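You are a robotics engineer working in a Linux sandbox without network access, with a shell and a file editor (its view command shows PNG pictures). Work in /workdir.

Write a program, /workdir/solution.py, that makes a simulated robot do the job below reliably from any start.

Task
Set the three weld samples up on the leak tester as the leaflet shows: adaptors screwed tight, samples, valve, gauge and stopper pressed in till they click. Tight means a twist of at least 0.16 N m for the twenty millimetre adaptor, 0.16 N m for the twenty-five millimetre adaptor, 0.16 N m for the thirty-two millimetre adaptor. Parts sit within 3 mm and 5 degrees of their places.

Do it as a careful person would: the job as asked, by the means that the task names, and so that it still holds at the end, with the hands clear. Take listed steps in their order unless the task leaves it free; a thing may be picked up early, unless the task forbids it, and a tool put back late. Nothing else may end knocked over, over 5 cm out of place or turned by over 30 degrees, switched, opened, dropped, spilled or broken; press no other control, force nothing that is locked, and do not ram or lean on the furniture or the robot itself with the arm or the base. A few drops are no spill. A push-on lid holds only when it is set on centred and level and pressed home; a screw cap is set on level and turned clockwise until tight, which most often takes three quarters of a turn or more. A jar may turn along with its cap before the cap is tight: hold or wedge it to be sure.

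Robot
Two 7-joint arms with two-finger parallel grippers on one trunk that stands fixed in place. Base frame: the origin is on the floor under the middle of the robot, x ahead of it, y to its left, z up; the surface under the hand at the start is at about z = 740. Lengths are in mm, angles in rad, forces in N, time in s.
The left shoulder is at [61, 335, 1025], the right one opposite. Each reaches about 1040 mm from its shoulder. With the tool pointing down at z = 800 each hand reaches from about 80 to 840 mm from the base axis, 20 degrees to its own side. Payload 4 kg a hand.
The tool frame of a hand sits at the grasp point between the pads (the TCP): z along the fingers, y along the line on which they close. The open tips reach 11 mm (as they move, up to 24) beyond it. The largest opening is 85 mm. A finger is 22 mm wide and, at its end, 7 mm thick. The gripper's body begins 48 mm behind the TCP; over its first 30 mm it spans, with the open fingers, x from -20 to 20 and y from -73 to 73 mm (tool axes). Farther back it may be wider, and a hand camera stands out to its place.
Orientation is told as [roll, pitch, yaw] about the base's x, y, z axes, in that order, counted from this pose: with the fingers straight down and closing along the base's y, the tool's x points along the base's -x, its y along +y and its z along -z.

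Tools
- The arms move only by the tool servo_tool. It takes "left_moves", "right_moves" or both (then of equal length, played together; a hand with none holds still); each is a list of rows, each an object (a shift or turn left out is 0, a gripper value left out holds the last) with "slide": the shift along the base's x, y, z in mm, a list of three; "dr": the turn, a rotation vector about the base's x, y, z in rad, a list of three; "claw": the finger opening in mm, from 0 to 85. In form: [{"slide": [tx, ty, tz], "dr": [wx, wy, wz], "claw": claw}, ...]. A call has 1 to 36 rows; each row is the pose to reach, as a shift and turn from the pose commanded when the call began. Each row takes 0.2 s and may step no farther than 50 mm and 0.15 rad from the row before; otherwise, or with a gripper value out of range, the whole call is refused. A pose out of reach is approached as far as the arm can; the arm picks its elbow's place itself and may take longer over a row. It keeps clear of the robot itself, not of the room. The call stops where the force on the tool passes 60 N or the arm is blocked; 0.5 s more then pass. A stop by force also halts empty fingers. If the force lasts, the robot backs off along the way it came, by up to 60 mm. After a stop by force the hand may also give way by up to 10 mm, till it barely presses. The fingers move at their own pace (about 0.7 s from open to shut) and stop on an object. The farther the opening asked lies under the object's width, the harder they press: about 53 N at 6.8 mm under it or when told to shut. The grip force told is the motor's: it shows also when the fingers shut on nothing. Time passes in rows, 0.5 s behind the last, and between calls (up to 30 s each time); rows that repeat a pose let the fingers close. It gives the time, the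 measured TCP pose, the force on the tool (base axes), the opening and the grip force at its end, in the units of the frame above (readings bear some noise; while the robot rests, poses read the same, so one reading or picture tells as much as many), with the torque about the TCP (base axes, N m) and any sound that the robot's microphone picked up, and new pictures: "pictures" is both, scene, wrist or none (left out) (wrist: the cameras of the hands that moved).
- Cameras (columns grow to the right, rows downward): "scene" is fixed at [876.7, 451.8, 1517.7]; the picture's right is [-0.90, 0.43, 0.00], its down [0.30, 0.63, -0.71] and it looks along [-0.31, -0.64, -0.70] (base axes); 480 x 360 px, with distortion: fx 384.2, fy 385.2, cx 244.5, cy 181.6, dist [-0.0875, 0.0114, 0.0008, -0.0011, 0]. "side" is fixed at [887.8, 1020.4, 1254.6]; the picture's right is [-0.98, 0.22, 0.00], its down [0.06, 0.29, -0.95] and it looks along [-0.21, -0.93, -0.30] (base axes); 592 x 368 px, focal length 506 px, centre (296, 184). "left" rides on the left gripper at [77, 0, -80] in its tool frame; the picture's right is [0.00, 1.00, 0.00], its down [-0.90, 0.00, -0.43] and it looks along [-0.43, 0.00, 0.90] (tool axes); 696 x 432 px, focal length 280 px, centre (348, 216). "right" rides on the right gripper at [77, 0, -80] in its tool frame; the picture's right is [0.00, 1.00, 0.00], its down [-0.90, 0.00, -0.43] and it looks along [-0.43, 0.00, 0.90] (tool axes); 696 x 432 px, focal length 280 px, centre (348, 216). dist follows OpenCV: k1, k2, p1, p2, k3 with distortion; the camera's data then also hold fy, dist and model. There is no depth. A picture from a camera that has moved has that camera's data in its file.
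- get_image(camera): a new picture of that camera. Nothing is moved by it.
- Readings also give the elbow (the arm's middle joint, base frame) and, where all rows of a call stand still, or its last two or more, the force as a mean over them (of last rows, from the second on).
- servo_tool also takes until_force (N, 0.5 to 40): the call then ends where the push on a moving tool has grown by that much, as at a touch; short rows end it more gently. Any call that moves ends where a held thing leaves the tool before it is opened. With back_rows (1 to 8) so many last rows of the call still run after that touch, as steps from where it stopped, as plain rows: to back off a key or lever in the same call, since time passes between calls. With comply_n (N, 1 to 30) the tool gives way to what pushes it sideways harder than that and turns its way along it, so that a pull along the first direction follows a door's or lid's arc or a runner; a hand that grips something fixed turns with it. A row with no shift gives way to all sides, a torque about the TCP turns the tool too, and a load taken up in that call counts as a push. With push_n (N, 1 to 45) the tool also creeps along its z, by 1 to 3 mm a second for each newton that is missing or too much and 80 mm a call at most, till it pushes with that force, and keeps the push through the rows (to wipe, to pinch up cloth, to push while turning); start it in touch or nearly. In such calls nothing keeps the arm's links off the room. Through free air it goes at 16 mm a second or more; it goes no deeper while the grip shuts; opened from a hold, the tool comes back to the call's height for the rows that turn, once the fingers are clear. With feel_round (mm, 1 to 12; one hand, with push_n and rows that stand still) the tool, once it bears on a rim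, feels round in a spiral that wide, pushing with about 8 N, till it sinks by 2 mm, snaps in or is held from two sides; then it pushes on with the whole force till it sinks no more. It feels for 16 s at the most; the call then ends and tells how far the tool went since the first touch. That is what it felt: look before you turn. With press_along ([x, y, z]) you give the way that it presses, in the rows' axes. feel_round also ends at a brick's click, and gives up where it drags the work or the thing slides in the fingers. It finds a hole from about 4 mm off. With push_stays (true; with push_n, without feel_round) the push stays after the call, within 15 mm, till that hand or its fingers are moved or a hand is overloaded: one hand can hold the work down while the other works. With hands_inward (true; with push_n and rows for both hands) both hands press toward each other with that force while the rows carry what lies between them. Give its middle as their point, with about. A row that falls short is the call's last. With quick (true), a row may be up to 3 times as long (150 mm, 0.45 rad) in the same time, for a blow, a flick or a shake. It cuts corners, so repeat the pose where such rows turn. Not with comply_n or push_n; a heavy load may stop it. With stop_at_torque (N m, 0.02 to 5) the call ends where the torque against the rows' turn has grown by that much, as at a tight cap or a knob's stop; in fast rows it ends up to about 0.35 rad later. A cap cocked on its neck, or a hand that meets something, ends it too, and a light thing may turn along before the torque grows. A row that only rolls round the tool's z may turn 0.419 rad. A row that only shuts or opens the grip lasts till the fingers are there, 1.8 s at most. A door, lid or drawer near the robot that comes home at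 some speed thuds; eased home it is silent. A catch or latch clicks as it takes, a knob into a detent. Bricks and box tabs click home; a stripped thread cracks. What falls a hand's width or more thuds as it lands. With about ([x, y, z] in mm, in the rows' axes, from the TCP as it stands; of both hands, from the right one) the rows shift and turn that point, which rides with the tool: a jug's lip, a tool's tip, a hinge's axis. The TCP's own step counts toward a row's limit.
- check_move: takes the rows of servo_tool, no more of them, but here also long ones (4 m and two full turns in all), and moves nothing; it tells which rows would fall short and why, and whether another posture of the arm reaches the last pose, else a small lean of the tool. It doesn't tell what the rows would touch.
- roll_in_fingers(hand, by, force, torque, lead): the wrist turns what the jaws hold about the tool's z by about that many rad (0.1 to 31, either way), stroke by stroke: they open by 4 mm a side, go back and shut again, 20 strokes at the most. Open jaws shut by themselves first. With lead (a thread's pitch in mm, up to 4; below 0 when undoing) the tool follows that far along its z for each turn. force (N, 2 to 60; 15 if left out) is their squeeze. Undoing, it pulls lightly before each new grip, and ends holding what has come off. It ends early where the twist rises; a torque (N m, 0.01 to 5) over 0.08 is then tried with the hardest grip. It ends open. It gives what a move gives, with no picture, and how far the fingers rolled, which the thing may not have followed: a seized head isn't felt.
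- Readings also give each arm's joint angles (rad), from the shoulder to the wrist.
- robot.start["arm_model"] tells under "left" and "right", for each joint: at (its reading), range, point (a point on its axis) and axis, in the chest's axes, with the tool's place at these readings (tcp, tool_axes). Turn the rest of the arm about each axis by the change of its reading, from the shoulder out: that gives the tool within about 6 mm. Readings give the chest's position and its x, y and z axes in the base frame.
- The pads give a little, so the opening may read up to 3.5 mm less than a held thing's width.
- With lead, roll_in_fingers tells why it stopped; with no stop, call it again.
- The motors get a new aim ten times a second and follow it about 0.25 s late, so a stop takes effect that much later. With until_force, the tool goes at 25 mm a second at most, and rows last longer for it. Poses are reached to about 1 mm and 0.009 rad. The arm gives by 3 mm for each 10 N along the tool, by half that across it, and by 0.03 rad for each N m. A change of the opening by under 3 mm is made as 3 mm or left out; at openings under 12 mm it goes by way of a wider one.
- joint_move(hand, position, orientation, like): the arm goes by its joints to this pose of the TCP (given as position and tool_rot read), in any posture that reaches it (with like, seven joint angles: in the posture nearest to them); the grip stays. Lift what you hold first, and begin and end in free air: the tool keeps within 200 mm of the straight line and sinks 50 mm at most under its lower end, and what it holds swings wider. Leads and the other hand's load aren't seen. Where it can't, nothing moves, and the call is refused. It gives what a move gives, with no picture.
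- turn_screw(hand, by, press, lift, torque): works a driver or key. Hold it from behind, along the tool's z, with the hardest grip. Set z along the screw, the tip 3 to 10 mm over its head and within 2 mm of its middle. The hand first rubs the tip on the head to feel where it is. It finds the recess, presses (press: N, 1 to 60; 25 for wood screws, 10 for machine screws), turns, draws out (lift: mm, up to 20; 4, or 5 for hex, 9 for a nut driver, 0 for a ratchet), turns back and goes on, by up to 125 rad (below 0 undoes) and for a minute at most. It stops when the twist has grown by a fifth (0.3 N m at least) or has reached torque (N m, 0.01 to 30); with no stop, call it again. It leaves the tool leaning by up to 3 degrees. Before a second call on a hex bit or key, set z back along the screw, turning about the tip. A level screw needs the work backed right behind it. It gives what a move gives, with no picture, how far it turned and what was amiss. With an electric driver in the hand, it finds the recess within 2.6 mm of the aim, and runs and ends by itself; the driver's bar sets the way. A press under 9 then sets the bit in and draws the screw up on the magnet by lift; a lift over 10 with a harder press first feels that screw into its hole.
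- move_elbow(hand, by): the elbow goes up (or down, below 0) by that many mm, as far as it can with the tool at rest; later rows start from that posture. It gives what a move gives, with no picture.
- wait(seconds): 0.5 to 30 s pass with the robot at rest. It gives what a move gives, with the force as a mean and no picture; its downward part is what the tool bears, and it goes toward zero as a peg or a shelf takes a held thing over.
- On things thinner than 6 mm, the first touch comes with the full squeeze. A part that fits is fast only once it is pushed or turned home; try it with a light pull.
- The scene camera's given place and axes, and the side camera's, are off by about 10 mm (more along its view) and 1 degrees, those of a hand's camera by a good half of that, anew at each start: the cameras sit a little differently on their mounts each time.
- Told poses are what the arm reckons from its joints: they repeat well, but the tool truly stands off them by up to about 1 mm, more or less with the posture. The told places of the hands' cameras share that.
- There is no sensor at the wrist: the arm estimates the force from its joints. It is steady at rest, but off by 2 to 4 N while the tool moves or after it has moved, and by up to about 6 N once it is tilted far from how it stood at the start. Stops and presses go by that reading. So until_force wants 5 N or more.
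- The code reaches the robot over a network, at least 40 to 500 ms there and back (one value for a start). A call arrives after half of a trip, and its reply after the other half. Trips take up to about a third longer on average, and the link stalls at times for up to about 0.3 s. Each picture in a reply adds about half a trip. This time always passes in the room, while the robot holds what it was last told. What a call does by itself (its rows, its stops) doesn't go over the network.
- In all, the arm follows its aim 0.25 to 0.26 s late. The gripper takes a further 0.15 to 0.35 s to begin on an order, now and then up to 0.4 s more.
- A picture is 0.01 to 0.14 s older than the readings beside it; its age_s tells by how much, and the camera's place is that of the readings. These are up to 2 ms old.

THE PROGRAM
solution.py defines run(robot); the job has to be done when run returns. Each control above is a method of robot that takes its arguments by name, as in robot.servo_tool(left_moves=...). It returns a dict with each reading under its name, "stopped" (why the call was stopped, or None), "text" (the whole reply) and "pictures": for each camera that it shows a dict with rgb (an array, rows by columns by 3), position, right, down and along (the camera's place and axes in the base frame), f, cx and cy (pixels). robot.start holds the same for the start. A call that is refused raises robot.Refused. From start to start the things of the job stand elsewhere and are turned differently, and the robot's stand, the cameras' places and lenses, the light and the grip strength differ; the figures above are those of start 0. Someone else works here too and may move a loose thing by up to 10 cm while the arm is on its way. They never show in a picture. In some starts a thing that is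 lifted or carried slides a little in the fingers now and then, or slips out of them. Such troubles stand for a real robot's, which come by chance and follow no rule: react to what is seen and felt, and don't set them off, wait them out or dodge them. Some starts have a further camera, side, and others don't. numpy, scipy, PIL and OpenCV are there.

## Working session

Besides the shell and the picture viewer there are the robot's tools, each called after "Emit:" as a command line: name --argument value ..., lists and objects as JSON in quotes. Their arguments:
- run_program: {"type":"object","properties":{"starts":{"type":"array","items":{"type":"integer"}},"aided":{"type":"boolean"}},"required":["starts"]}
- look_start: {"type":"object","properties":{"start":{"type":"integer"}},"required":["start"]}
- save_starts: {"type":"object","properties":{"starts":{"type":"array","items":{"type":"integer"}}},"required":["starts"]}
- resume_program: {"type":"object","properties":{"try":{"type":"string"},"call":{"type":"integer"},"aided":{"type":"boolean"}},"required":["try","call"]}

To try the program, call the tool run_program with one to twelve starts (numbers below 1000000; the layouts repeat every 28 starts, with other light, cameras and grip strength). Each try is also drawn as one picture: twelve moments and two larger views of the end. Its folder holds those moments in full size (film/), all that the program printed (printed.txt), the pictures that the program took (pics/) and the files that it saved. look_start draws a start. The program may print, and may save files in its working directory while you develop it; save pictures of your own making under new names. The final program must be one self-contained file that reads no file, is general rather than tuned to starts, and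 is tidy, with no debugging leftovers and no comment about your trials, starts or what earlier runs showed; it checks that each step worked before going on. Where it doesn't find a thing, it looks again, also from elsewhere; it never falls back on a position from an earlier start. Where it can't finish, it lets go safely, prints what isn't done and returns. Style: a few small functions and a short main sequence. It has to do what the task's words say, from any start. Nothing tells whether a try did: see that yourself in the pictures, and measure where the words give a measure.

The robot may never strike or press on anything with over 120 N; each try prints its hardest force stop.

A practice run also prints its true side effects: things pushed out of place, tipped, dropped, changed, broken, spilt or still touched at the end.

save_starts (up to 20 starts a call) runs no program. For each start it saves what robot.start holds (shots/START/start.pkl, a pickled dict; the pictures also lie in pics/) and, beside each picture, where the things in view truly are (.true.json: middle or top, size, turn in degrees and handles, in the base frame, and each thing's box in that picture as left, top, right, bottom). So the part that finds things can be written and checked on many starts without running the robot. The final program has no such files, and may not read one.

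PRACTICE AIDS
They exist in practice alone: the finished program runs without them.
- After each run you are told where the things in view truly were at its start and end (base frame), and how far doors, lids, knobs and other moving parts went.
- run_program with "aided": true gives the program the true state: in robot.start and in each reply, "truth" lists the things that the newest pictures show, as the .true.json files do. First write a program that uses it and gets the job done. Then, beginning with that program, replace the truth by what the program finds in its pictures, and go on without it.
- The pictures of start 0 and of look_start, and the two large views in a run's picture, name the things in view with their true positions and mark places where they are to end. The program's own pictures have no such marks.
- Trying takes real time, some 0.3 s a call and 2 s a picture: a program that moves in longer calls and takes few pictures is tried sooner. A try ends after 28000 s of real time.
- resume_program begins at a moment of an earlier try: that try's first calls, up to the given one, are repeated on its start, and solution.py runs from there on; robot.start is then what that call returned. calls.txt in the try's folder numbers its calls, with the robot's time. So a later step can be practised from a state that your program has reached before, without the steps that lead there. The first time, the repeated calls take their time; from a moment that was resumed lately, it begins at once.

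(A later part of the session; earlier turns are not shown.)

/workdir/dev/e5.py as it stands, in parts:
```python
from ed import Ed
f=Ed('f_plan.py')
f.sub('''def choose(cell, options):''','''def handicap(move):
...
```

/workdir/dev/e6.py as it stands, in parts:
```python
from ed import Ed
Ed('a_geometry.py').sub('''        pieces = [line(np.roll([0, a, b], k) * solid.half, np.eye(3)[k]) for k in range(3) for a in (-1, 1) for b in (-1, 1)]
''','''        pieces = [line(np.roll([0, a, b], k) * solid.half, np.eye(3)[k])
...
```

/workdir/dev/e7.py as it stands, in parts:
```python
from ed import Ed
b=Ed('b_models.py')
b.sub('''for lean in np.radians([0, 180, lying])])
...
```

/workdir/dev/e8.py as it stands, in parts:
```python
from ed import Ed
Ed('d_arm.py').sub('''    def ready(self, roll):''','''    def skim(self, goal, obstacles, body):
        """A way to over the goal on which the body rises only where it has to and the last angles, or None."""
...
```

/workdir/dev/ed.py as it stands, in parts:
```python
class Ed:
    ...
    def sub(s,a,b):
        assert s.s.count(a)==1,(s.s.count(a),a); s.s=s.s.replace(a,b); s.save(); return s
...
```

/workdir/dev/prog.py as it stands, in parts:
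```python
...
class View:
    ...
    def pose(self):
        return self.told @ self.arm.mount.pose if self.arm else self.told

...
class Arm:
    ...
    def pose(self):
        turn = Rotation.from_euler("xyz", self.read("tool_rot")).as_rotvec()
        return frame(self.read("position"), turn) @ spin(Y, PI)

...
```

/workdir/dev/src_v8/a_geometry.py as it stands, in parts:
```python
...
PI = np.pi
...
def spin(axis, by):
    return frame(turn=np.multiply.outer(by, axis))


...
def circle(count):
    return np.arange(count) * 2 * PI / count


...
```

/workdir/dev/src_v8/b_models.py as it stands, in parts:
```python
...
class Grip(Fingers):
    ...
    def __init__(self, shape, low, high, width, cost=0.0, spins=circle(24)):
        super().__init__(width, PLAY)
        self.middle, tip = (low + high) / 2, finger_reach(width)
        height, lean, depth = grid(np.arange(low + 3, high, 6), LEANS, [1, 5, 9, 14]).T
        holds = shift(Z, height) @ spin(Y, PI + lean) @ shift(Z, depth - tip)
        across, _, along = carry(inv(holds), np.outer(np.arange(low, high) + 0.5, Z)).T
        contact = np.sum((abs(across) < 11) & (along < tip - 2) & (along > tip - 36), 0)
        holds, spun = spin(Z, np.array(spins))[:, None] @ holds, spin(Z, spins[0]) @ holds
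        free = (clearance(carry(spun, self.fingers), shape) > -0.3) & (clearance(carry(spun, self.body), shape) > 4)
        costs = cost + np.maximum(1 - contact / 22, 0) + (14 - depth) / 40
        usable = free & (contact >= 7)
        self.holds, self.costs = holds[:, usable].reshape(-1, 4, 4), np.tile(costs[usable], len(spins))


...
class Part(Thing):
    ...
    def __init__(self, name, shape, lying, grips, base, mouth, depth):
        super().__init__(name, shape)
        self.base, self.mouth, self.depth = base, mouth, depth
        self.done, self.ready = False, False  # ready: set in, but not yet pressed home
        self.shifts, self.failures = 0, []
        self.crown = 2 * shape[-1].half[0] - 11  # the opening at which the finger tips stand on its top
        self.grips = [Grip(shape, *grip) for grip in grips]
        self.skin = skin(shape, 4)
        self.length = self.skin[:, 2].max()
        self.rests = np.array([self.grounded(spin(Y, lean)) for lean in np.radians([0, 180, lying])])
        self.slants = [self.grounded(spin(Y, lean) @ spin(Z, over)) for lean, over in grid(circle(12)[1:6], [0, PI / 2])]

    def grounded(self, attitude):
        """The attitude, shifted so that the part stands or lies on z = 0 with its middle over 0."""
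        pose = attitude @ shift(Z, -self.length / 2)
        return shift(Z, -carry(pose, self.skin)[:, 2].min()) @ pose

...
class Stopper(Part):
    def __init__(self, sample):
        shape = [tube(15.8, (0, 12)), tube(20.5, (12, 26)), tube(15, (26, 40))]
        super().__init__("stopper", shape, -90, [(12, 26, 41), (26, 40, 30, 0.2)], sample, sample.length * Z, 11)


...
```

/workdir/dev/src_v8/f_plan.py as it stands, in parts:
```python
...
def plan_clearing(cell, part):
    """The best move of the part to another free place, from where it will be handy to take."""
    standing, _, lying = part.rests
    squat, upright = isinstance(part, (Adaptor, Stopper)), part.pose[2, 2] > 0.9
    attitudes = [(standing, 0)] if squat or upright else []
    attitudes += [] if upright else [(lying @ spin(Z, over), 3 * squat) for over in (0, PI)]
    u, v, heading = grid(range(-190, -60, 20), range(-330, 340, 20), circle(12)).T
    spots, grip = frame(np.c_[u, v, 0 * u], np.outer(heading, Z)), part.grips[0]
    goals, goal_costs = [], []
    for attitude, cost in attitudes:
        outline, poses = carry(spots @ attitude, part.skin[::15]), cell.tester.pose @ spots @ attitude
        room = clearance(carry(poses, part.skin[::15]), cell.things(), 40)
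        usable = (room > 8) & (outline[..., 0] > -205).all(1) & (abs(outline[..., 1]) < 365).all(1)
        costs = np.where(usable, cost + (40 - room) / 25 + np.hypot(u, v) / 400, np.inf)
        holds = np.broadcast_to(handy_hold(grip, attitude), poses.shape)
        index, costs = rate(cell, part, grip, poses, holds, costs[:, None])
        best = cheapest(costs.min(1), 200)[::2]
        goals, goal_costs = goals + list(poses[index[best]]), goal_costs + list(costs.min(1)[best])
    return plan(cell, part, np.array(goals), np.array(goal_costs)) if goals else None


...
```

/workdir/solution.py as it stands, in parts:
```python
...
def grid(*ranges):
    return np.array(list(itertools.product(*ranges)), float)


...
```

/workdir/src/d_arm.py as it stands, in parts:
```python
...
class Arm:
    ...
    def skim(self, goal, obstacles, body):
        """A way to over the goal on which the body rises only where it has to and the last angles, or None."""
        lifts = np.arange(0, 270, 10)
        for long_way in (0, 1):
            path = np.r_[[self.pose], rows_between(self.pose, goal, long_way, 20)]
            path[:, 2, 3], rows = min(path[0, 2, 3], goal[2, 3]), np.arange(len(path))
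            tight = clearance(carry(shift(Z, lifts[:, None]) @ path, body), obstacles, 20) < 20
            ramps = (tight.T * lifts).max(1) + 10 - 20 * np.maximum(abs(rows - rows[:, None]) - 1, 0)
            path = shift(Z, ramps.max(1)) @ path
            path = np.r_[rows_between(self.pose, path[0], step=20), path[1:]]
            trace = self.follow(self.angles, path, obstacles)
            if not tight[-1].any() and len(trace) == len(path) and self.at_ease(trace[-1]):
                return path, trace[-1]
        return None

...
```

```bash
cd /workdir/dev; python3 - <<'EOF'
from ed import Ed
Ed('b_models.py') if 0 else None
import glob
for f in ('a_geometry.py','b_models.py'):
    e=Ed(f)
    if 'np.arange(low + 3, high, 6)' in e.s: e.sub('np.arange(low + 3, high, 6)','np.arange(low + 3, high + 2, 6)')
EOF
sh build.sh; sh all.sh t18.py > t18_new.txt; cut -c1-330 t18_new.txt; T=400 KS=sto sh all.sh t59.py > f_sto.txt; awk '{print $1,$2,$3}' f_sto.txt | grep -E '^(OK|STUCK|CRASH)' | sort | uniq -c; grep STUCK f_sto.txt | cut -c1-200 | head -40
```

```text
1592 solution.py
 0 a25R0:0.2(0,0) a20R0:0.3(0,0) DRAG-a32R:6.0(52,52)[-51 -21] | CLR-a32L0:3.1(50,50) a32L0:0.6(16,16) | CLR-gauR0:2.3(9,9) ; | s25L0:1.0(11,75) | Pr0 s32R0:0.7(35,50) Pr0 s20R0:3.1(18,75) Pr9 gauR0:1.8(36,60) Pr0 | valL1:2.0(29,60) | Pr9 stoR1:1.1(16,16) Pr0 10s
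 1 a25R0:0.1(0,0) a32R0:0.1(0,0) a20R0:0.7(16,16) DRAG-gauR:2.2(0,0)[35  0] CLR-gauR0:3.1(21,21) CLR-valR0:3.3(15,15) ; | s25L0:1.0(26,60) Pl17 | s32R0:1.2(10,75) Pr0 s20R0:1.1(25,60) Pr9 gauR0:1.8(21,75) Pr0 valR1:2.3(14,75) Pr17 stoR1:0.7(0,0) Pr0 9s
 2 a25R0:0.3(8,8) a32R0:0.7(16,16) a20R0:0.3(0,0) DRAG-valR:2.1(9,9)[14 23] CLR-valR1:2.0(16,16) ; | s25L0:1.4(11,75) Pl9 s32L0:1.2(18,75) Pl17 s20L0:1.5(5,90) Pl0 gauL0:4.1(6,90) gauL1:0.3(8,8) Pl9 valL1:1.7(29,60) Pl0 | stoR1:1.3(30,30) Pr0 10s
 3 a25L0:0.8(16,16) a32L0:0.1(0,0) a20L0:0.1(0,0) DRAG-s32L:0.8(9,9)[-39  19] DRAG-s20L:2.1(26,26)[-27   4] CLR-gauL2:2.7(24,24) ; s25L0:1.5(11,75) Pl0 s32L0:1.1(25,60) Pl0 s20L0:2.4(18,75) Pl9 gauL0:2.4(36,60) Pl9 | valR1:2.5(14,75) | Pl9 stoL1:0.7(0,0) Pl0 10s
 4 a25R0:0.5(0,0) a32R0:0.5(16,16) a20R0:0.3(8,8) DRAG-s25R:1.2(17,17)[13 18] DRAG-gauR:1.7(0,0)[50  0] CLR-gauR0:2.1(9,9) DRAG-valR:0.8(0,0)[-2 30] ; | s25L0:1.2(26,60) Pl9 s32L0:1.2(35,50) Pl17 s20L0:2.5(18,75) Pl0 gauL0:2.4(6,90) Pl9 valL1:2.6(15,90) Pl0 stoL1:1.1(16,16) Pl17 9s
 5 a25L0:0.1(0,0) a32L0:0.1(0,0) a20L0:0.2(0,0) DRAG-s32L:4.0(52,52)[-30  21] DRAG-s32L:3.1(52,52)[-33  14] DRAG-gauL:1.7(9,9)[-25  25] CLR-gauL0:3.1(24,24) ; s25L0:1.4(4,90) Pl0 s32L0:2.2(38,50) Pl0 s20L0:1.4(5,90) Pl9 | gauR0:1.9(36,60) Pr17 | valL0:3.4(15,90) Pl9 stoL1:1.1(16,16) Pl0 10s
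 6 a25R0:0.3(0,0) a32R0:0.3(8,8) a20R0:0.1(0,0) ; s25R0:2.9(18,75) Pr0 s32R0:1.7(38,50) Pr0 | s20L0:3.0(16,90) Pl0 gauL0:3.8(21,75) gauL1:0.3(0,0) Pl0 valL1:2.1(1,90) Pl0 stoL1:1.0(0,0) Pl0 8s
 7 a25R0:0.5(16,16) a32R0:0.1(0,0) a20R0:0.9(16,16) | CLR-s20L0:4.3(38,38) ; s25L0:1.6(4,90) Pl9 s32L0:1.2(18,75) Pl9 s20L0:1.1(25,60) Pl17 | gauR0:1.8(21,75) Pr17 valR1:2.7(1,90) | Pl17 stoL1:1.1(8,8) Pl9 9s
 8 a25L0:0.1(0,0) a32L0:0.1(0,0) a20L0:0.1(0,0) CLR-s32L0:1.7(10,10) ; s25L0:1.1(11,75) Pl0 s32L0:0.7(45,40) Pl0 s20L0:2.3(5,90) Pl9 gauL0:4.1(6,90) gauL1:0.4(16,16) Pl9 valL1:2.1(1,90) Pl9 stoL1:1.1(16,16) Pl0 8s
 9 a25L0:0.5(0,0) a32L0:0.3(0,0) a20L0:0.6(16,16) CLR-gauL2:2.4(21,21) CLR-valL0:4.3(22,22) ; s25L0:1.1(26,60) Pl0 s32L0:0.7(45,40) Pl0 s20L0:0.2(16,16) Pl0 gauL0:3.5(21,75) gauL1:0.3(0,0) Pl0 valL1:1.8(29,60) Pl0 stoL1:1.5(40,40) Pl0 8s
10 a25L0:0.2(0,0) a32L0:0.3(8,8) a20L0:0.1(0,0) ; s25L0:1.0(26,60) Pl0 s32L0:0.7(55,30) Pl0 s20L0:1.3(25,60) Pl0 | gauR0:3.6(36,60) gauR1:0.3(0,0) Pr0 | valL1:1.8(14,75) Pl0 stoL1:1.4(30,30) Pl0 6s
11 a32L0:0.1(0,0) a20L0:0.2(0,0) CLR-a25L0:3.1(60,60) a25L0:0.1(0,0) DRAG-s32L:1.9(17,17)[35  9] CLR-s32L1:3.3(25,25) ; s25L0:0.9(46,40) Pl0 s32L0:0.7(45,40) Pl0 s20L0:2.6(16,90) Pl9 gauL0:3.0(36,60) Pl9 valL1:2.1(1,90) Pl9 stoL1:1.1(16,16) Pl0 8s
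12 a25R0:0.3(0,0) a32R0:0.1(0,0) a20R0:0.5(16,16) ; s25R0:0.9(46,40) Pr9 | s32L0:0.7(45,40) Pl17 s20L0:1.6(5,90) Pl17 valL1:2.5(29,60) Pl17 | gauR0:3.3(36,60) Pr9 stoR1:1.1(8,8) Pr0 6s
13 a25L0:0.1(0,0) a32L0:0.1(0,0) a20L0:0.3(8,8) CLR-gauL2:3.3(10,9) ; s25L0:1.5(18,75) Pl0 s32L0:1.2(25,60) Pl0 s20L0:2.2(18,75) Pl0 gauL0:3.8(6,90) Pl0 valL0:2.3(1,90) Pl0 stoL1:1.3(30,30) Pl0 6s
14 a25L0:0.3(0,0) a32L0:0.4(8,8) a20L0:0.3(8,8) ; s25L0:1.9(46,40) Pl0 s32L0:1.5(18,75) Pl0 s20L0:2.6(18,75) Pl0 gauL0:5.1(6,90) gauL1:0.3(0,0) Pl9 stoL1:1.3(30,30) Pl0 CLR-valL0:3.5(46,46) valL0:2.9(15,90) Pl0 8s
15 a25R0:0.1(0,0) a32R0:0.3(8,8) a20R0:0.1(0,0) | CLR-s25L1:3.3(16,16) ; s25L0:0.9(36,50) Pl0 s32L0:2.2(38,50) Pl0 s20L0:1.6(10,75) Pl0 | gauR0:4.6(21,75) gauR1:0.3(0,0) Pr0 | valL1:2.2(1,90) Pl0 stoL1:1.1(16,16) Pl0 12s
16 a25L0:0.2(0,0) a32L0:0.3(0,0) a20L0:0.2(0,0) CLR-gauL2:2.6(9,9) ; s25L0:1.7(18,75) Pl0 s32L0:1.7(25,60) Pl0 s20L0:1.1(10,75) Pl0 gauL0:3.7(36,60) gauL1:0.3(0,0) Pl0 valL1:1.8(39,50) Pl0 stoL1:0.7(0,0) Pl0 6s
17 a25L0:0.1(0,0) a32L0:0.8(16,16) a20L0:0.3(8,8) DRAG-s32L:1.0(0,0)[-5 60] | CLR-gauR2:4.9(39,39) | CLR-valL1:2.6(29,29) ; s25L0:2.6(16,90) Pl0 s32L0:1.8(25,60) Pl0 s20L0:1.2(14,75) Pl0 gauL0:4.3(46,50) gauL1:0.3(0,0) Pl0 valL1:1.7(14,75) Pl0 stoL1:0.7(0,0) Pl0 16s
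18 a25L0:1.1(16,16) a32L0:0.1(0,0) a20L0:0.4(8,8) CLR-valL0:2.7(20,20) ; s25L0:2.1(16,90) Pl9 s32L0:0.8(25,60) Pl9 s20L0:2.9(18,75) Pl17 | gauR0:1.8(21,75) Pr17 valR1:2.3(14,75) | Pl17 | stoR1:1.3(30,30) Pr0 5s
19 a25L0:0.3(0,0) a32L0:0.2(0,0) a20L0:0.1(0,0) DRAG-s20L:1.0(0,0)[50 -3] DRAG-gauL:1.3(0,0)[-32  32] CLR-gauL0:1.6(9,9) ; s25L0:1.9(16,90) Pl0 s32L0:1.2(10,75) Pl0 s20L0:1.0(7,75) Pl0 gauL0:3.4(36,60) gauL1:0.3(0,0) Pl0 valL0:2.6(1,90) Pl0 stoL1:0.7(0,0) Pl0 10s
20 a25R0:0.3(0,0) a32R0:0.1(0,0) a20R0:0.7(16,16) | CLR-gauL2:3.7(24,24) ; | s25R0:2.0(26,60) Pr0 s32R0:1.1(18,75) Pr0 | s20L0:1.2(25,60) Pl0 gauL0:3.9(36,60) gauL1:0.3(0,0) Pl0 | valR1:2.1(49,40) Pr0 stoR1:1.1(16,16) Pr0 10s
21 a25L0:0.6(16,16) a32L0:0.3(0,0) a20L0:0.5(16,16) CLR-gauL2:2.8(21,21) ; s25L0:2.4(30,60) Pl0 s32L0:1.7(25,60) Pl0 s20L0:3.3(16,90) Pl0 gauL0:3.5(36,60) gauL1:0.3(0,0) Pl0 valL0:3.3(1,90) Pl0 stoL1:1.3(30,30) Pl0 6s
22 a25R0:0.1(0,0) a32R0:0.1(0,0) a20R0:0.2(0,0) | CLR-s32L0:1.3(20,20) | CLR-gauR2:2.8(9,9) ; s25R0:1.3(11,75) Pr0 s32R0:1.0(10,75) Pr0 s20R0:2.0(35,50) Pr9 gauR0:1.8(36,60) Pr0 valR0:2.4(14,75) Pr9 stoR1:1.1(0,0) Pr0 10s
23 a25L0:0.4(8,8) a32L0:0.3(8,8) a20L0:0.1(0,0) DRAG-valL:0.9(0,0)[  2 -36] ; s25L0:1.7(16,90) Pl0 s32L0:2.2(18,75) Pl0 s20L0:1.1(25,60) Pl9 | gauR0:3.1(6,90) Pr17 | valL1:2.1(14,75) Pl9 stoL1:0.7(0,0) Pl0 7s
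24 a25L0:0.1(0,0) a32L0:0.5(16,16) a20L0:0.9(16,16) CLR-s20L1:3.9(35,35) CLR-gauL2:2.5(21,21) DRAG-valL:1.7(9,9)[ 35 -10] ; s25L0:1.0(26,60) Pl0 s32L0:1.9(25,60) Pl0 s20L0:1.5(45,40) Pl0 gauL0:3.5(21,75) gauL1:0.3(0,0) Pl0 valL1:3.0(15,90) Pl0 stoL1:0.7(0,0) Pl0 8s
25 a25L0:0.1(0,0) a32L0:0.9(16,16) a20L0:0.3(8,8) CLR-s32L0:2.1(20,20) ; s25L0:2.2(18,75) Pl0 s32L0:0.8(25,60) Pl0 s20L0:1.1(10,75) Pl9 gauL0:3.7(6,90) gauL1:0.3(8,8) Pl9 valL1:2.0(14,75) Pl9 | stoR1:1.5(30,30) Pr0 7s
26 a25L0:0.1(0,0) a32L0:0.1(0,0) a20L0:0.2(0,0) DRAG-s32L:2.0(34,34)[-33 -12] CLR-s32L0:3.0(29,29) ; s25L0:1.0(11,75) Pl0 s32L0:0.7(35,50) Pl0 s20L0:1.5(5,90) Pl9 | gauR0:2.1(21,75) Pr17 | valL0:2.0(14,75) Pl9 stoL1:0.9(0,0) Pl0 10s
27 a32L0:0.2(0,0) a20L0:0.6(16,16) DRAG-a25L:0.6(9,9)[ 8 18] a25L0:0.4(0,0) CLR-gauL2:2.6(6,6) ; s25L0:1.0(36,50) Pl0 s32L0:1.7(18,75) Pl0 s20L0:1.9(5,90) Pl0 gauL0:3.5(36,60) gauL1:0.3(0,0) Pl0 valL1:3.0(15,90) Pl0 stoL1:1.3(0,0) Pl0 7s
     36 OK sto z-1
     67 OK sto z0
     68 OK sto z1
     27 STUCK sto z-1
      7 STUCK sto z0
STUCK sto z-1 10 u -116 v 56 h 17  DRAG[  0 -10] DRAG[-9  4] DRAG[-9 -4] DRAG[4 9] DRAG[-9 -4] DRAG[-10   0] DRAG[-7  7] DRAG[-10   0] DRAG[  0 -10] DRAG[-4 -9] DRAG[-7 -7] DRAG[-4  9] 21s
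STUCK sto z-1 10 u 87 v 134 h 336  DRAG[ 0 10] DRAG[-14  14] DRAG[-9  4] DRAG[-4  9] DRAG[-7  7] DRAG[-7 -7] DRAG[-9 -4] DRAG[ 7 -7] DRAG[ 4 -9] DRAG[-7  7] DRAG[-7  7] DRAG[ 7 -7] 12s
STUCK sto z-1 11 u -22 v 172 h 15  DRAG[-10   0] DRAG[-4 -9] DRAG[7 7] DRAG[10  0] DRAG[-10   0] DRAG[10  0] DRAG[-10   0] DRAG[10  0] DRAG[-10   0] DRAG[10  0] DRAG[-10   0] DRAG[10  0] 16s
STUCK sto z-1 12 u 65 v -108 h 19  DRAG[ 21 -21] DRAG[ 4 -9] DRAG[  0 -10] DRAG[ 0 10] DRAG[  0 -10] DRAG[ 0 10] DRAG[  0 -10] DRAG[ 0 10] DRAG[  0 -10] DRAG[ 0 10] DRAG[  0 -10] DRAG[ 0 10] 16s
STUCK sto z-1 13 u 103 v -142 h 342  DRAG[-9 -4] DRAG[ 4 -9] DRAG[  0 -10] DRAG[  0 -10] DRAG[  0 -10] DRAG[-4 -9] DRAG[-4 -9] DRAG[ 4 -9] DRAG[ 4 -9] DRAG[  0 -10] DRAG[ 7 -7] DRAG[ 4 -9] 15s
STUCK sto z-1 16 u -57 v -45 h 60  | DRAG[-19 -46] DRAG[  0 -10] DRAG[ -8 -18] DRAG[-9 -4] DRAG[ 7 -7] DRAG[ 7 -7] DRAG[-4 -9] DRAG[ 9 -4] DRAG[-4  9] DRAG[  0 -10] DRAG[ 0 10] 11s
STUCK sto z-1 17 u -69 v -40 h 341  DRAG[-37  15] DRAG[-4  9] DRAG[-4  9] DRAG[ 0 10] DRAG[4 9] DRAG[4 9] DRAG[  0 -10] DRAG[-7 -7] DRAG[4 9] DRAG[4 9] DRAG[-4 -9] DRAG[4 9] 21s
STUCK sto z-1 17 u 66 v -40 h 162  2s
STUCK sto z-1 17 u 75 v 111 h 320  DRAG[  0 -10] DRAG[  0 -10] DRAG[ 0 10] DRAG[  0 -10] DRAG[ 0 10] DRAG[  0 -10] DRAG[ 0 10] DRAG[  0 -10] DRAG[ 0 10] DRAG[  0 -10] DRAG[ 0 10] DRAG[  0 -10] 14s
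STUCK sto z-1 17 u 86 v 125 h 240  DRAG[-4  9] DRAG[ 0 20] DRAG[-4  9] DRAG[-18   8] DRAG[-7  7] DRAG[-9  4] DRAG[-7 -7] DRAG[-9 -4] DRAG[-9  4] DRAG[-10   0] DRAG[10  0] DRAG[-10   0] 13s
STUCK sto z-1 18 u 86 v -117 h 202  | DRAG[  0 -10] DRAG[4 9] DRAG[-4 -9] DRAG[4 9] DRAG[-4 -9] DRAG[4 9] DRAG[-4 -9] DRAG[4 9] DRAG[-4 -9] DRAG[4 9] DRAG[-4 -9] 15s
STUCK sto z-1 19 u -82 v 10 h 188  DRAG[-4 -9] DRAG[-4  9] DRAG[  0 -10] DRAG[ 0 10] DRAG[  0 -10] DRAG[ 0 10] DRAG[  0 -10] DRAG[ 0 10] DRAG[  0 -10] DRAG[ 0 10] DRAG[  0 -10] DRAG[ 0 10] 16s
STUCK sto z-1 19 u 63 v -123 h 289  DRAG[ 11 -28] DRAG[-4 -9] DRAG[7 7] DRAG[-4 -9] DRAG[7 7] DRAG[-7 -7] DRAG[7 7] DRAG[-7 -7] DRAG[7 7] DRAG[-7 -7] DRAG[7 7] DRAG[-7 -7] 17s
STUCK sto z-1 2 u -30 v 164 h 16  DRAG[9 4] DRAG[10  0] DRAG[9 4] DRAG[10  0] | DRAG[ 9 -4] DRAG[10  0] DRAG[-9  4] DRAG[ 9 -4] DRAG[-9  4] DRAG[ 9 -4] DRAG[-9  4] 16s
STUCK sto z-1 2 u 50 v -37 h 175  1s
STUCK sto z-1 20 u -40 v 146 h 329  DRAG[ 0 15] DRAG[7 7] DRAG[9 4] DRAG[10  0] DRAG[10  0] DRAG[-10   0] DRAG[10  0] DRAG[-10   0] DRAG[10  0] DRAG[-10   0] DRAG[10  0] DRAG[-10   0] 14s
STUCK sto z-1 21 u 64 v 104 h 215  DRAG[ 4 -9] DRAG[ 4 -9] DRAG[ -6 -14] DRAG[ 6 14] DRAG[ -6 -14] DRAG[ 6 14] DRAG[ -6 -14] DRAG[ 6 14] DRAG[ -6 -14] DRAG[ 6 14] DRAG[ -6 -14] DRAG[ 6 14] 15s
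STUCK sto z-1 22 u -65 v -87 h 297  DRAG[-4  9] DRAG[-11  11] DRAG[-7  7] DRAG[ 4 -9] DRAG[-7  7] DRAG[ 4 -9] DRAG[-7  7] DRAG[  0 -10] DRAG[9 4] DRAG[ 0 10] DRAG[-4  9] DRAG[7 7] 15s
STUCK sto z-1 23 u -102 v 68 h 2  DRAG[7 7] DRAG[4 9] DRAG[10  0] DRAG[ 4 -9] DRAG[ 7 -7] DRAG[ 7 -7] DRAG[ 4 -9] DRAG[-4 -9] DRAG[ 0 10] DRAG[  0 -10] DRAG[ 0 10] DRAG[  0 -10] 12s
STUCK sto z-1 23 u 69 v 170 h 239  DRAG[-10   0] DRAG[ 9 -4] DRAG[-9  4] DRAG[ 9 -4] DRAG[-9  4] DRAG[ 9 -4] DRAG[-9  4] DRAG[ 9 -4] DRAG[-9  4] DRAG[ 9 -4] DRAG[-9  4] DRAG[ 9 -4] 15s
STUCK sto z-1 27 u 66 v 156 h 352  DRAG[-9 -4] DRAG[-9  4] DRAG[ 4 -9] DRAG[-7  7] DRAG[-9  4] DRAG[-7  7] DRAG[ 7 -7] DRAG[-7  7] DRAG[ 7 -7] DRAG[-7  7] DRAG[ 7 -7] DRAG[-7  7] 16s
STUCK sto z-1 5 u 31 v 165 h 23  DRAG[14  6] DRAG[ 7 -7] DRAG[-4  9] DRAG[ 4 -9] DRAG[-4  9] DRAG[ 4 -9] DRAG[-4  9] DRAG[ 4 -9] DRAG[-4  9] DRAG[ 4 -9] DRAG[-4  9] DRAG[ 4 -9] 13s
STUCK sto z-1 5 u 63 v 43 h 69  1s
STUCK sto z-1 6 u 50 v 118 h 212  | DRAG[ 0 35] DRAG[-4  9] DRAG[-9  4] DRAG[ 9 -4] DRAG[-9  4] DRAG[ 9 -4] DRAG[-9  4] DRAG[ 9 -4] DRAG[-9  4] DRAG[ 9 -4] DRAG[-9  4] 10s
STUCK sto z-1 8 u -104 v 52 h 334  DRAG[  0 -10] DRAG[-4 -9] DRAG[10  0] DRAG[7 7] DRAG[ 7 -7] DRAG[ 9 -4] DRAG[7 7] DRAG[ 0 10] DRAG[7 7] DRAG[ 0 10] DRAG[  0 -10] DRAG[ 0 10] 20s
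STUCK sto z-1 8 u -114 v 137 h 24  DRAG[-10   0] DRAG[ 9 -4] DRAG[ 4 -9] DRAG[-7  7] DRAG[ 4 -9] DRAG[9 4] DRAG[-9 -4] DRAG[9 4] DRAG[-9 -4] DRAG[9 4] DRAG[-9 -4] DRAG[9 4] 19s
STUCK sto z-1 8 u -84 v 69 h 70  DRAG[ 0 10] DRAG[ 9 -4] DRAG[ 4 -9] DRAG[  0 -10] DRAG[-4  9] DRAG[ 7 -7] DRAG[  0 -10] DRAG[  0 -10] DRAG[ 0 10] DRAG[  0 -10] DRAG[ 0 10] DRAG[  0 -10] 18s
STUCK sto z0 12 u 11 v 187 h 165  | DRAG[-32 -29] DRAG[-16 -15] DRAG[-11  -3] DRAG[-11  -3] DRAG[-11  -3] DRAG[-11  -3] DRAG[-11  -3] DRAG[-11  -3] DRAG[-11  -3] DRAG[ 9 -5] DRAG[-11  -3] 18s
STUCK sto z0 19 u 88 v 129 h 173  DRAG[-6 13] DRAG[-9  6] DRAG[10  1] DRAG[-10  -1] DRAG[10  1] DRAG[-10  -1] DRAG[10  1] DRAG[-10  -1] DRAG[10  1] DRAG[-10  -1] DRAG[10  1] DRAG[-10  -1] 20s
STUCK sto z0 2 u 74 v 115 h 86  | DRAG[-1 10] DRAG[-1 10] DRAG[-1 10] DRAG[-8 10] DRAG[-8 10] DRAG[-8 10] DRAG[-1 10] DRAG[-1 10] DRAG[  1 -10] DRAG[-1 10] DRAG[  1 -10] 21s
STUCK sto z0 22 u 23 v 184 h 133  DRAG[-7  7] DRAG[-15  -5] DRAG[-31 -10] DRAG[-15  -5] DRAG[-23  -8] DRAG[-16 -10] DRAG[-16 -10] DRAG[-16 -10] DRAG[-15  -5] DRAG[ 7 -7] DRAG[-7  7] DRAG[ 7 -7] 28s
STUCK sto z0 23 u 98 v 149 h 49  DRAG[-11  15] DRAG[-5 14] DRAG[ 1 11] DRAG[-8 -7] DRAG[8 7] DRAG[-8 -7] DRAG[8 7] DRAG[-8 -7] DRAG[8 7] DRAG[-8 -7] DRAG[8 7] DRAG[-8 -7] 18s
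STUCK sto z0 4 u 94 v 43 h 263  DRAG[-15   8] DRAG[-6 -9] DRAG[-1 10] DRAG[  1 -10] DRAG[-1 10] DRAG[  1 -10] DRAG[-1 10] DRAG[  1 -10] DRAG[-1 10] DRAG[  1 -10] DRAG[-1 10] DRAG[  1 -10] 20s
STUCK sto z0 8 u 59 v 191 h 212  DRAG[ -9 -13] DRAG[-10  -2] DRAG[13 -5] DRAG[-13   5] DRAG[13 -5] DRAG[-13   5] DRAG[13 -5] DRAG[-13   5] DRAG[13 -5] DRAG[-13   5] DRAG[13 -5] DRAG[-13   5] 14s
```

```bash
cd /workdir/dev; python3 - <<'EOF'
from ed import Ed
for f in ('a_geometry.py','b_models.py'):
    e=Ed(f)
    if 'np.arange(low + 3, high + 2, 6)' in e.s: e.sub('np.arange(low + 3, high + 2, 6)','np.arange(low + 3, high, 6)')
Ed('b_models.py').sub('[(12, 26, 41), (26, 40, 30, 0.2)]','[(12, 28, 41), (26, 40, 30, 0.2)]')
Ed('f_plan.py').sub('''    attitudes += [] if upright else [(lying @ spin(Z, over), 3 * squat) for over in (0, PI)]
''','''    overs = [] if upright else circle(8 if part.pose[2, 2] < -0.9 else 2)
    attitudes += [(lying @ spin(Z, over), 3 * squat) for over in overs]
''')
EOF
sh build.sh; sh all.sh t18.py > t18_new.txt; grep -o 'sto[LR][01]:[^ ]*' t18_new.txt | tr '\n' ' '; grep -c STUCK t18_new.txt;  T=330 KS=sto sh all.sh t59.py > f_sto.txt; awk '{print $1,$2,$3}' f_sto.txt | grep -E '^(OK|STUCK|CRASH)' | sort | uniq -c; grep STUCK f_sto.txt | cut -c1-130 | head -40
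```

```text
1593 solution.py
stoR1:1.1(16,16) stoR1:0.8(0,0) stoR1:1.3(16,16) stoL1:0.8(0,0) stoR1:0.8(0,0) stoL1:1.1(16,16) stoL1:1.1(0,0) stoL1:1.1(8,8) stoL1:1.1(16,16) stoL0:1.8(40,40) stoL1:1.5(16,16) stoL1:1.1(16,16) stoR1:1.1(8,8) stoR1:0.8(0,0) stoL1:1.4(16,16) stoL0:1.1(0,0) stoL1:0.8(0,0) stoL1:0.8(0,0) stoR1:1.6(16,16) stoL1:0.8(0,0) stoR1:1.1(16,16) stoL0:1.5(30,30) stoR0:1.1(8,8) stoL1:0.8(0,0) stoL1:0.8(0,0) stoR1:1.5(8,8) stoL1:0.9(0,0) stoL0:1.3(8,8) 0
     52 OK sto z-1
     71 OK sto z0
     70 OK sto z1
     12 STUCK sto z-1
      6 STUCK sto z0
STUCK sto z-1 11 u -22 v 172 h 15  DRAG[-10   0] DRAG[-4 -9] DRAG[-9 -4] DRAG[-7 -7] DRAG[4 9] DRAG[10  0] DRAG[7 7] DRAG[10  0] D
STUCK sto z-1 12 u -97 v -39 h 73  DRAG[ 4 -9] DRAG[9 4] DRAG[ 9 -4] DRAG[9 4] DRAG[ 0 10] DRAG[-4  9] DRAG[ 4 -9] DRAG[-4  9] DRA
STUCK sto z-1 17 u 66 v -40 h 162  3s
STUCK sto z-1 17 u 75 v 111 h 320  DRAG[  0 -10] DRAG[  0 -10] DRAG[ 0 10] DRAG[  0 -10] DRAG[ 0 10] DRAG[  0 -10] DRAG[ 0 10] DRA
STUCK sto z-1 18 u 86 v -117 h 202  | DRAG[  0 -10] DRAG[4 9] DRAG[-4 -9] DRAG[4 9] DRAG[-4 -9] DRAG[4 9] DRAG[-4 -9] DRAG[4 9] DR
STUCK sto z-1 2 u -30 v 164 h 16  DRAG[9 4] DRAG[10  0] DRAG[9 4] DRAG[10  0] | DRAG[ 9 -4] DRAG[10  0] DRAG[-9  4] DRAG[ 9 -4] DR
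STUCK sto z-1 2 u 50 v -37 h 175  1s
STUCK sto z-1 21 u 64 v 104 h 215  DRAG[ 4 -9] DRAG[ 4 -9] DRAG[ -6 -14] DRAG[ 6 14] DRAG[ -6 -14] DRAG[ 6 14] DRAG[ -6 -14] DRAG[
STUCK sto z-1 23 u 69 v 170 h 239  DRAG[-10   0] DRAG[ 9 -4] DRAG[-9  4] DRAG[ 9 -4] DRAG[-9  4] DRAG[ 9 -4] DRAG[-9  4] DRAG[ 9 -
STUCK sto z-1 5 u 31 v 165 h 23  DRAG[14  6] DRAG[ 7 -7] DRAG[-4  9] DRAG[ 4 -9] DRAG[-4  9] DRAG[ 4 -9] DRAG[-4  9] DRAG[ 4 -9] D
STUCK sto z-1 5 u 63 v 43 h 69  1s
STUCK sto z-1 8 u -84 v 69 h 70  DRAG[10  0] DRAG[ 4 -9] DRAG[ 4 -9] DRAG[  0 -10] DRAG[ 0 10] DRAG[  0 -10] DRAG[ 0 10] DRAG[  0 
STUCK sto z0 12 u 11 v 187 h 165  | DRAG[-32 -29] DRAG[-16 -15] DRAG[-11  -3] DRAG[-11  -3] DRAG[-11  -3] DRAG[ 9 -5] DRAG[-11  -3
STUCK sto z0 19 u 88 v 129 h 173  DRAG[-10  -1] DRAG[ 5 19] DRAG[-10  -1] DRAG[10  1] DRAG[-10  -1] DRAG[10  1] DRAG[-10  -1] DRAG
STUCK sto z0 2 u 74 v 115 h 86  | DRAG[-1 10] DRAG[-1 15] DRAG[-1 10] DRAG[-8 10] DRAG[-8 10] DRAG[-1 10] DRAG[-8 10] DRAG[-1 10] 
STUCK sto z0 22 u 23 v 184 h 133  DRAG[-7  7] DRAG[-15  -5] DRAG[-31 -10] DRAG[-15  -5] DRAG[-23  -8] DRAG[-16 -10] DRAG[-16 -10] 
STUCK sto z0 23 u 98 v 149 h 49  DRAG[-5 14] DRAG[-5 14] DRAG[-11  15] DRAG[-15  14] DRAG[-8 -7] DRAG[8 7] DRAG[-8 -7] DRAG[8 7] D
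STUCK sto z0 8 u 59 v 191 h 212  DRAG[ -9 -13] DRAG[-10  -2] DRAG[13 -5] DRAG[-10  -2] DRAG[13 -5] DRAG[-10  -2] DRAG[10  2] DRAG[
```

```bash
cd /workdir/dev; python3 - <<'EOF'
from ed import Ed
Ed('b_models.py').sub('[(12, 28, 41), (26, 40, 30, 0.2)]','[(12, 28, 41, 0.5), (26, 40, 30, 0.2)]')
Ed('b_models.py').sub('''        self.slants = [self.grounded(spin(Y, lean) @ spin(Z, over)) for lean, over in grid(circle(12)[1:6], [0, PI / 2])]
''','''        self.slants = [self.grounded(spin(Y, lean) @ spin(Z, over))
                       for lean, over in grid(circle(12)[1:6], [0, PI / 2])]
''')
Ed('d_arm.py').sub('''"""A way to over the goal on which the body rises only where it has to and the last angles, or None."""''','''"""A way to over the goal that rises only where the body has to, and the last angles; or None."""''')
EOF
sh build.sh clean; python3 lint.py; grep -n "DEV\|pickle\|open(" ../solution.py; sed -n '/^def transport/,/^def take_to_goal/p' ../solution.py; cp ../solution.py clean_2.py; cp -r ../src src_v9
```

```text
1535 solution.py
long find_edges 34
long fit 28
long guesses 30
long search 28
undefined set()
def transport(cell, move, goal):
    """Carry a sample low all the way, for it rolls far if it falls; lift nothing high at the table's edge."""
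    arm, body, obstacles = move.arm, laden(move), cell.obstacles(move.part) + cell.other(move.arm).solids
    rolls = isinstance(move.part, Sample)
    way = rolls and arm.skim(goal, obstacles, body)
    if way:
        return arm.run(np.r_[way[0], rows_between(way[0][-1], goal)])
    spot = carry(inv(cell.tester.pose), move.part.middle[None])[0, :2]
    for margin in (130, 100, 65) if rolls else (65,):
        inward = cell.tester.pose[:3, :2] @ (np.clip(spot, [margin - 225, margin - 385], 385 - margin) - spot)
        way = norm(inward) > 10 and arm.skim(frame(inward) @ arm.pose, obstacles, body)
        if way and arm.route(way[0][-1], way[1], goal, obstacles, body):
            arm.run(way[0])
            break
    return travel(cell, arm, goal, body, move.part)


def take_to_goal(cell, move, height, set_down):
```

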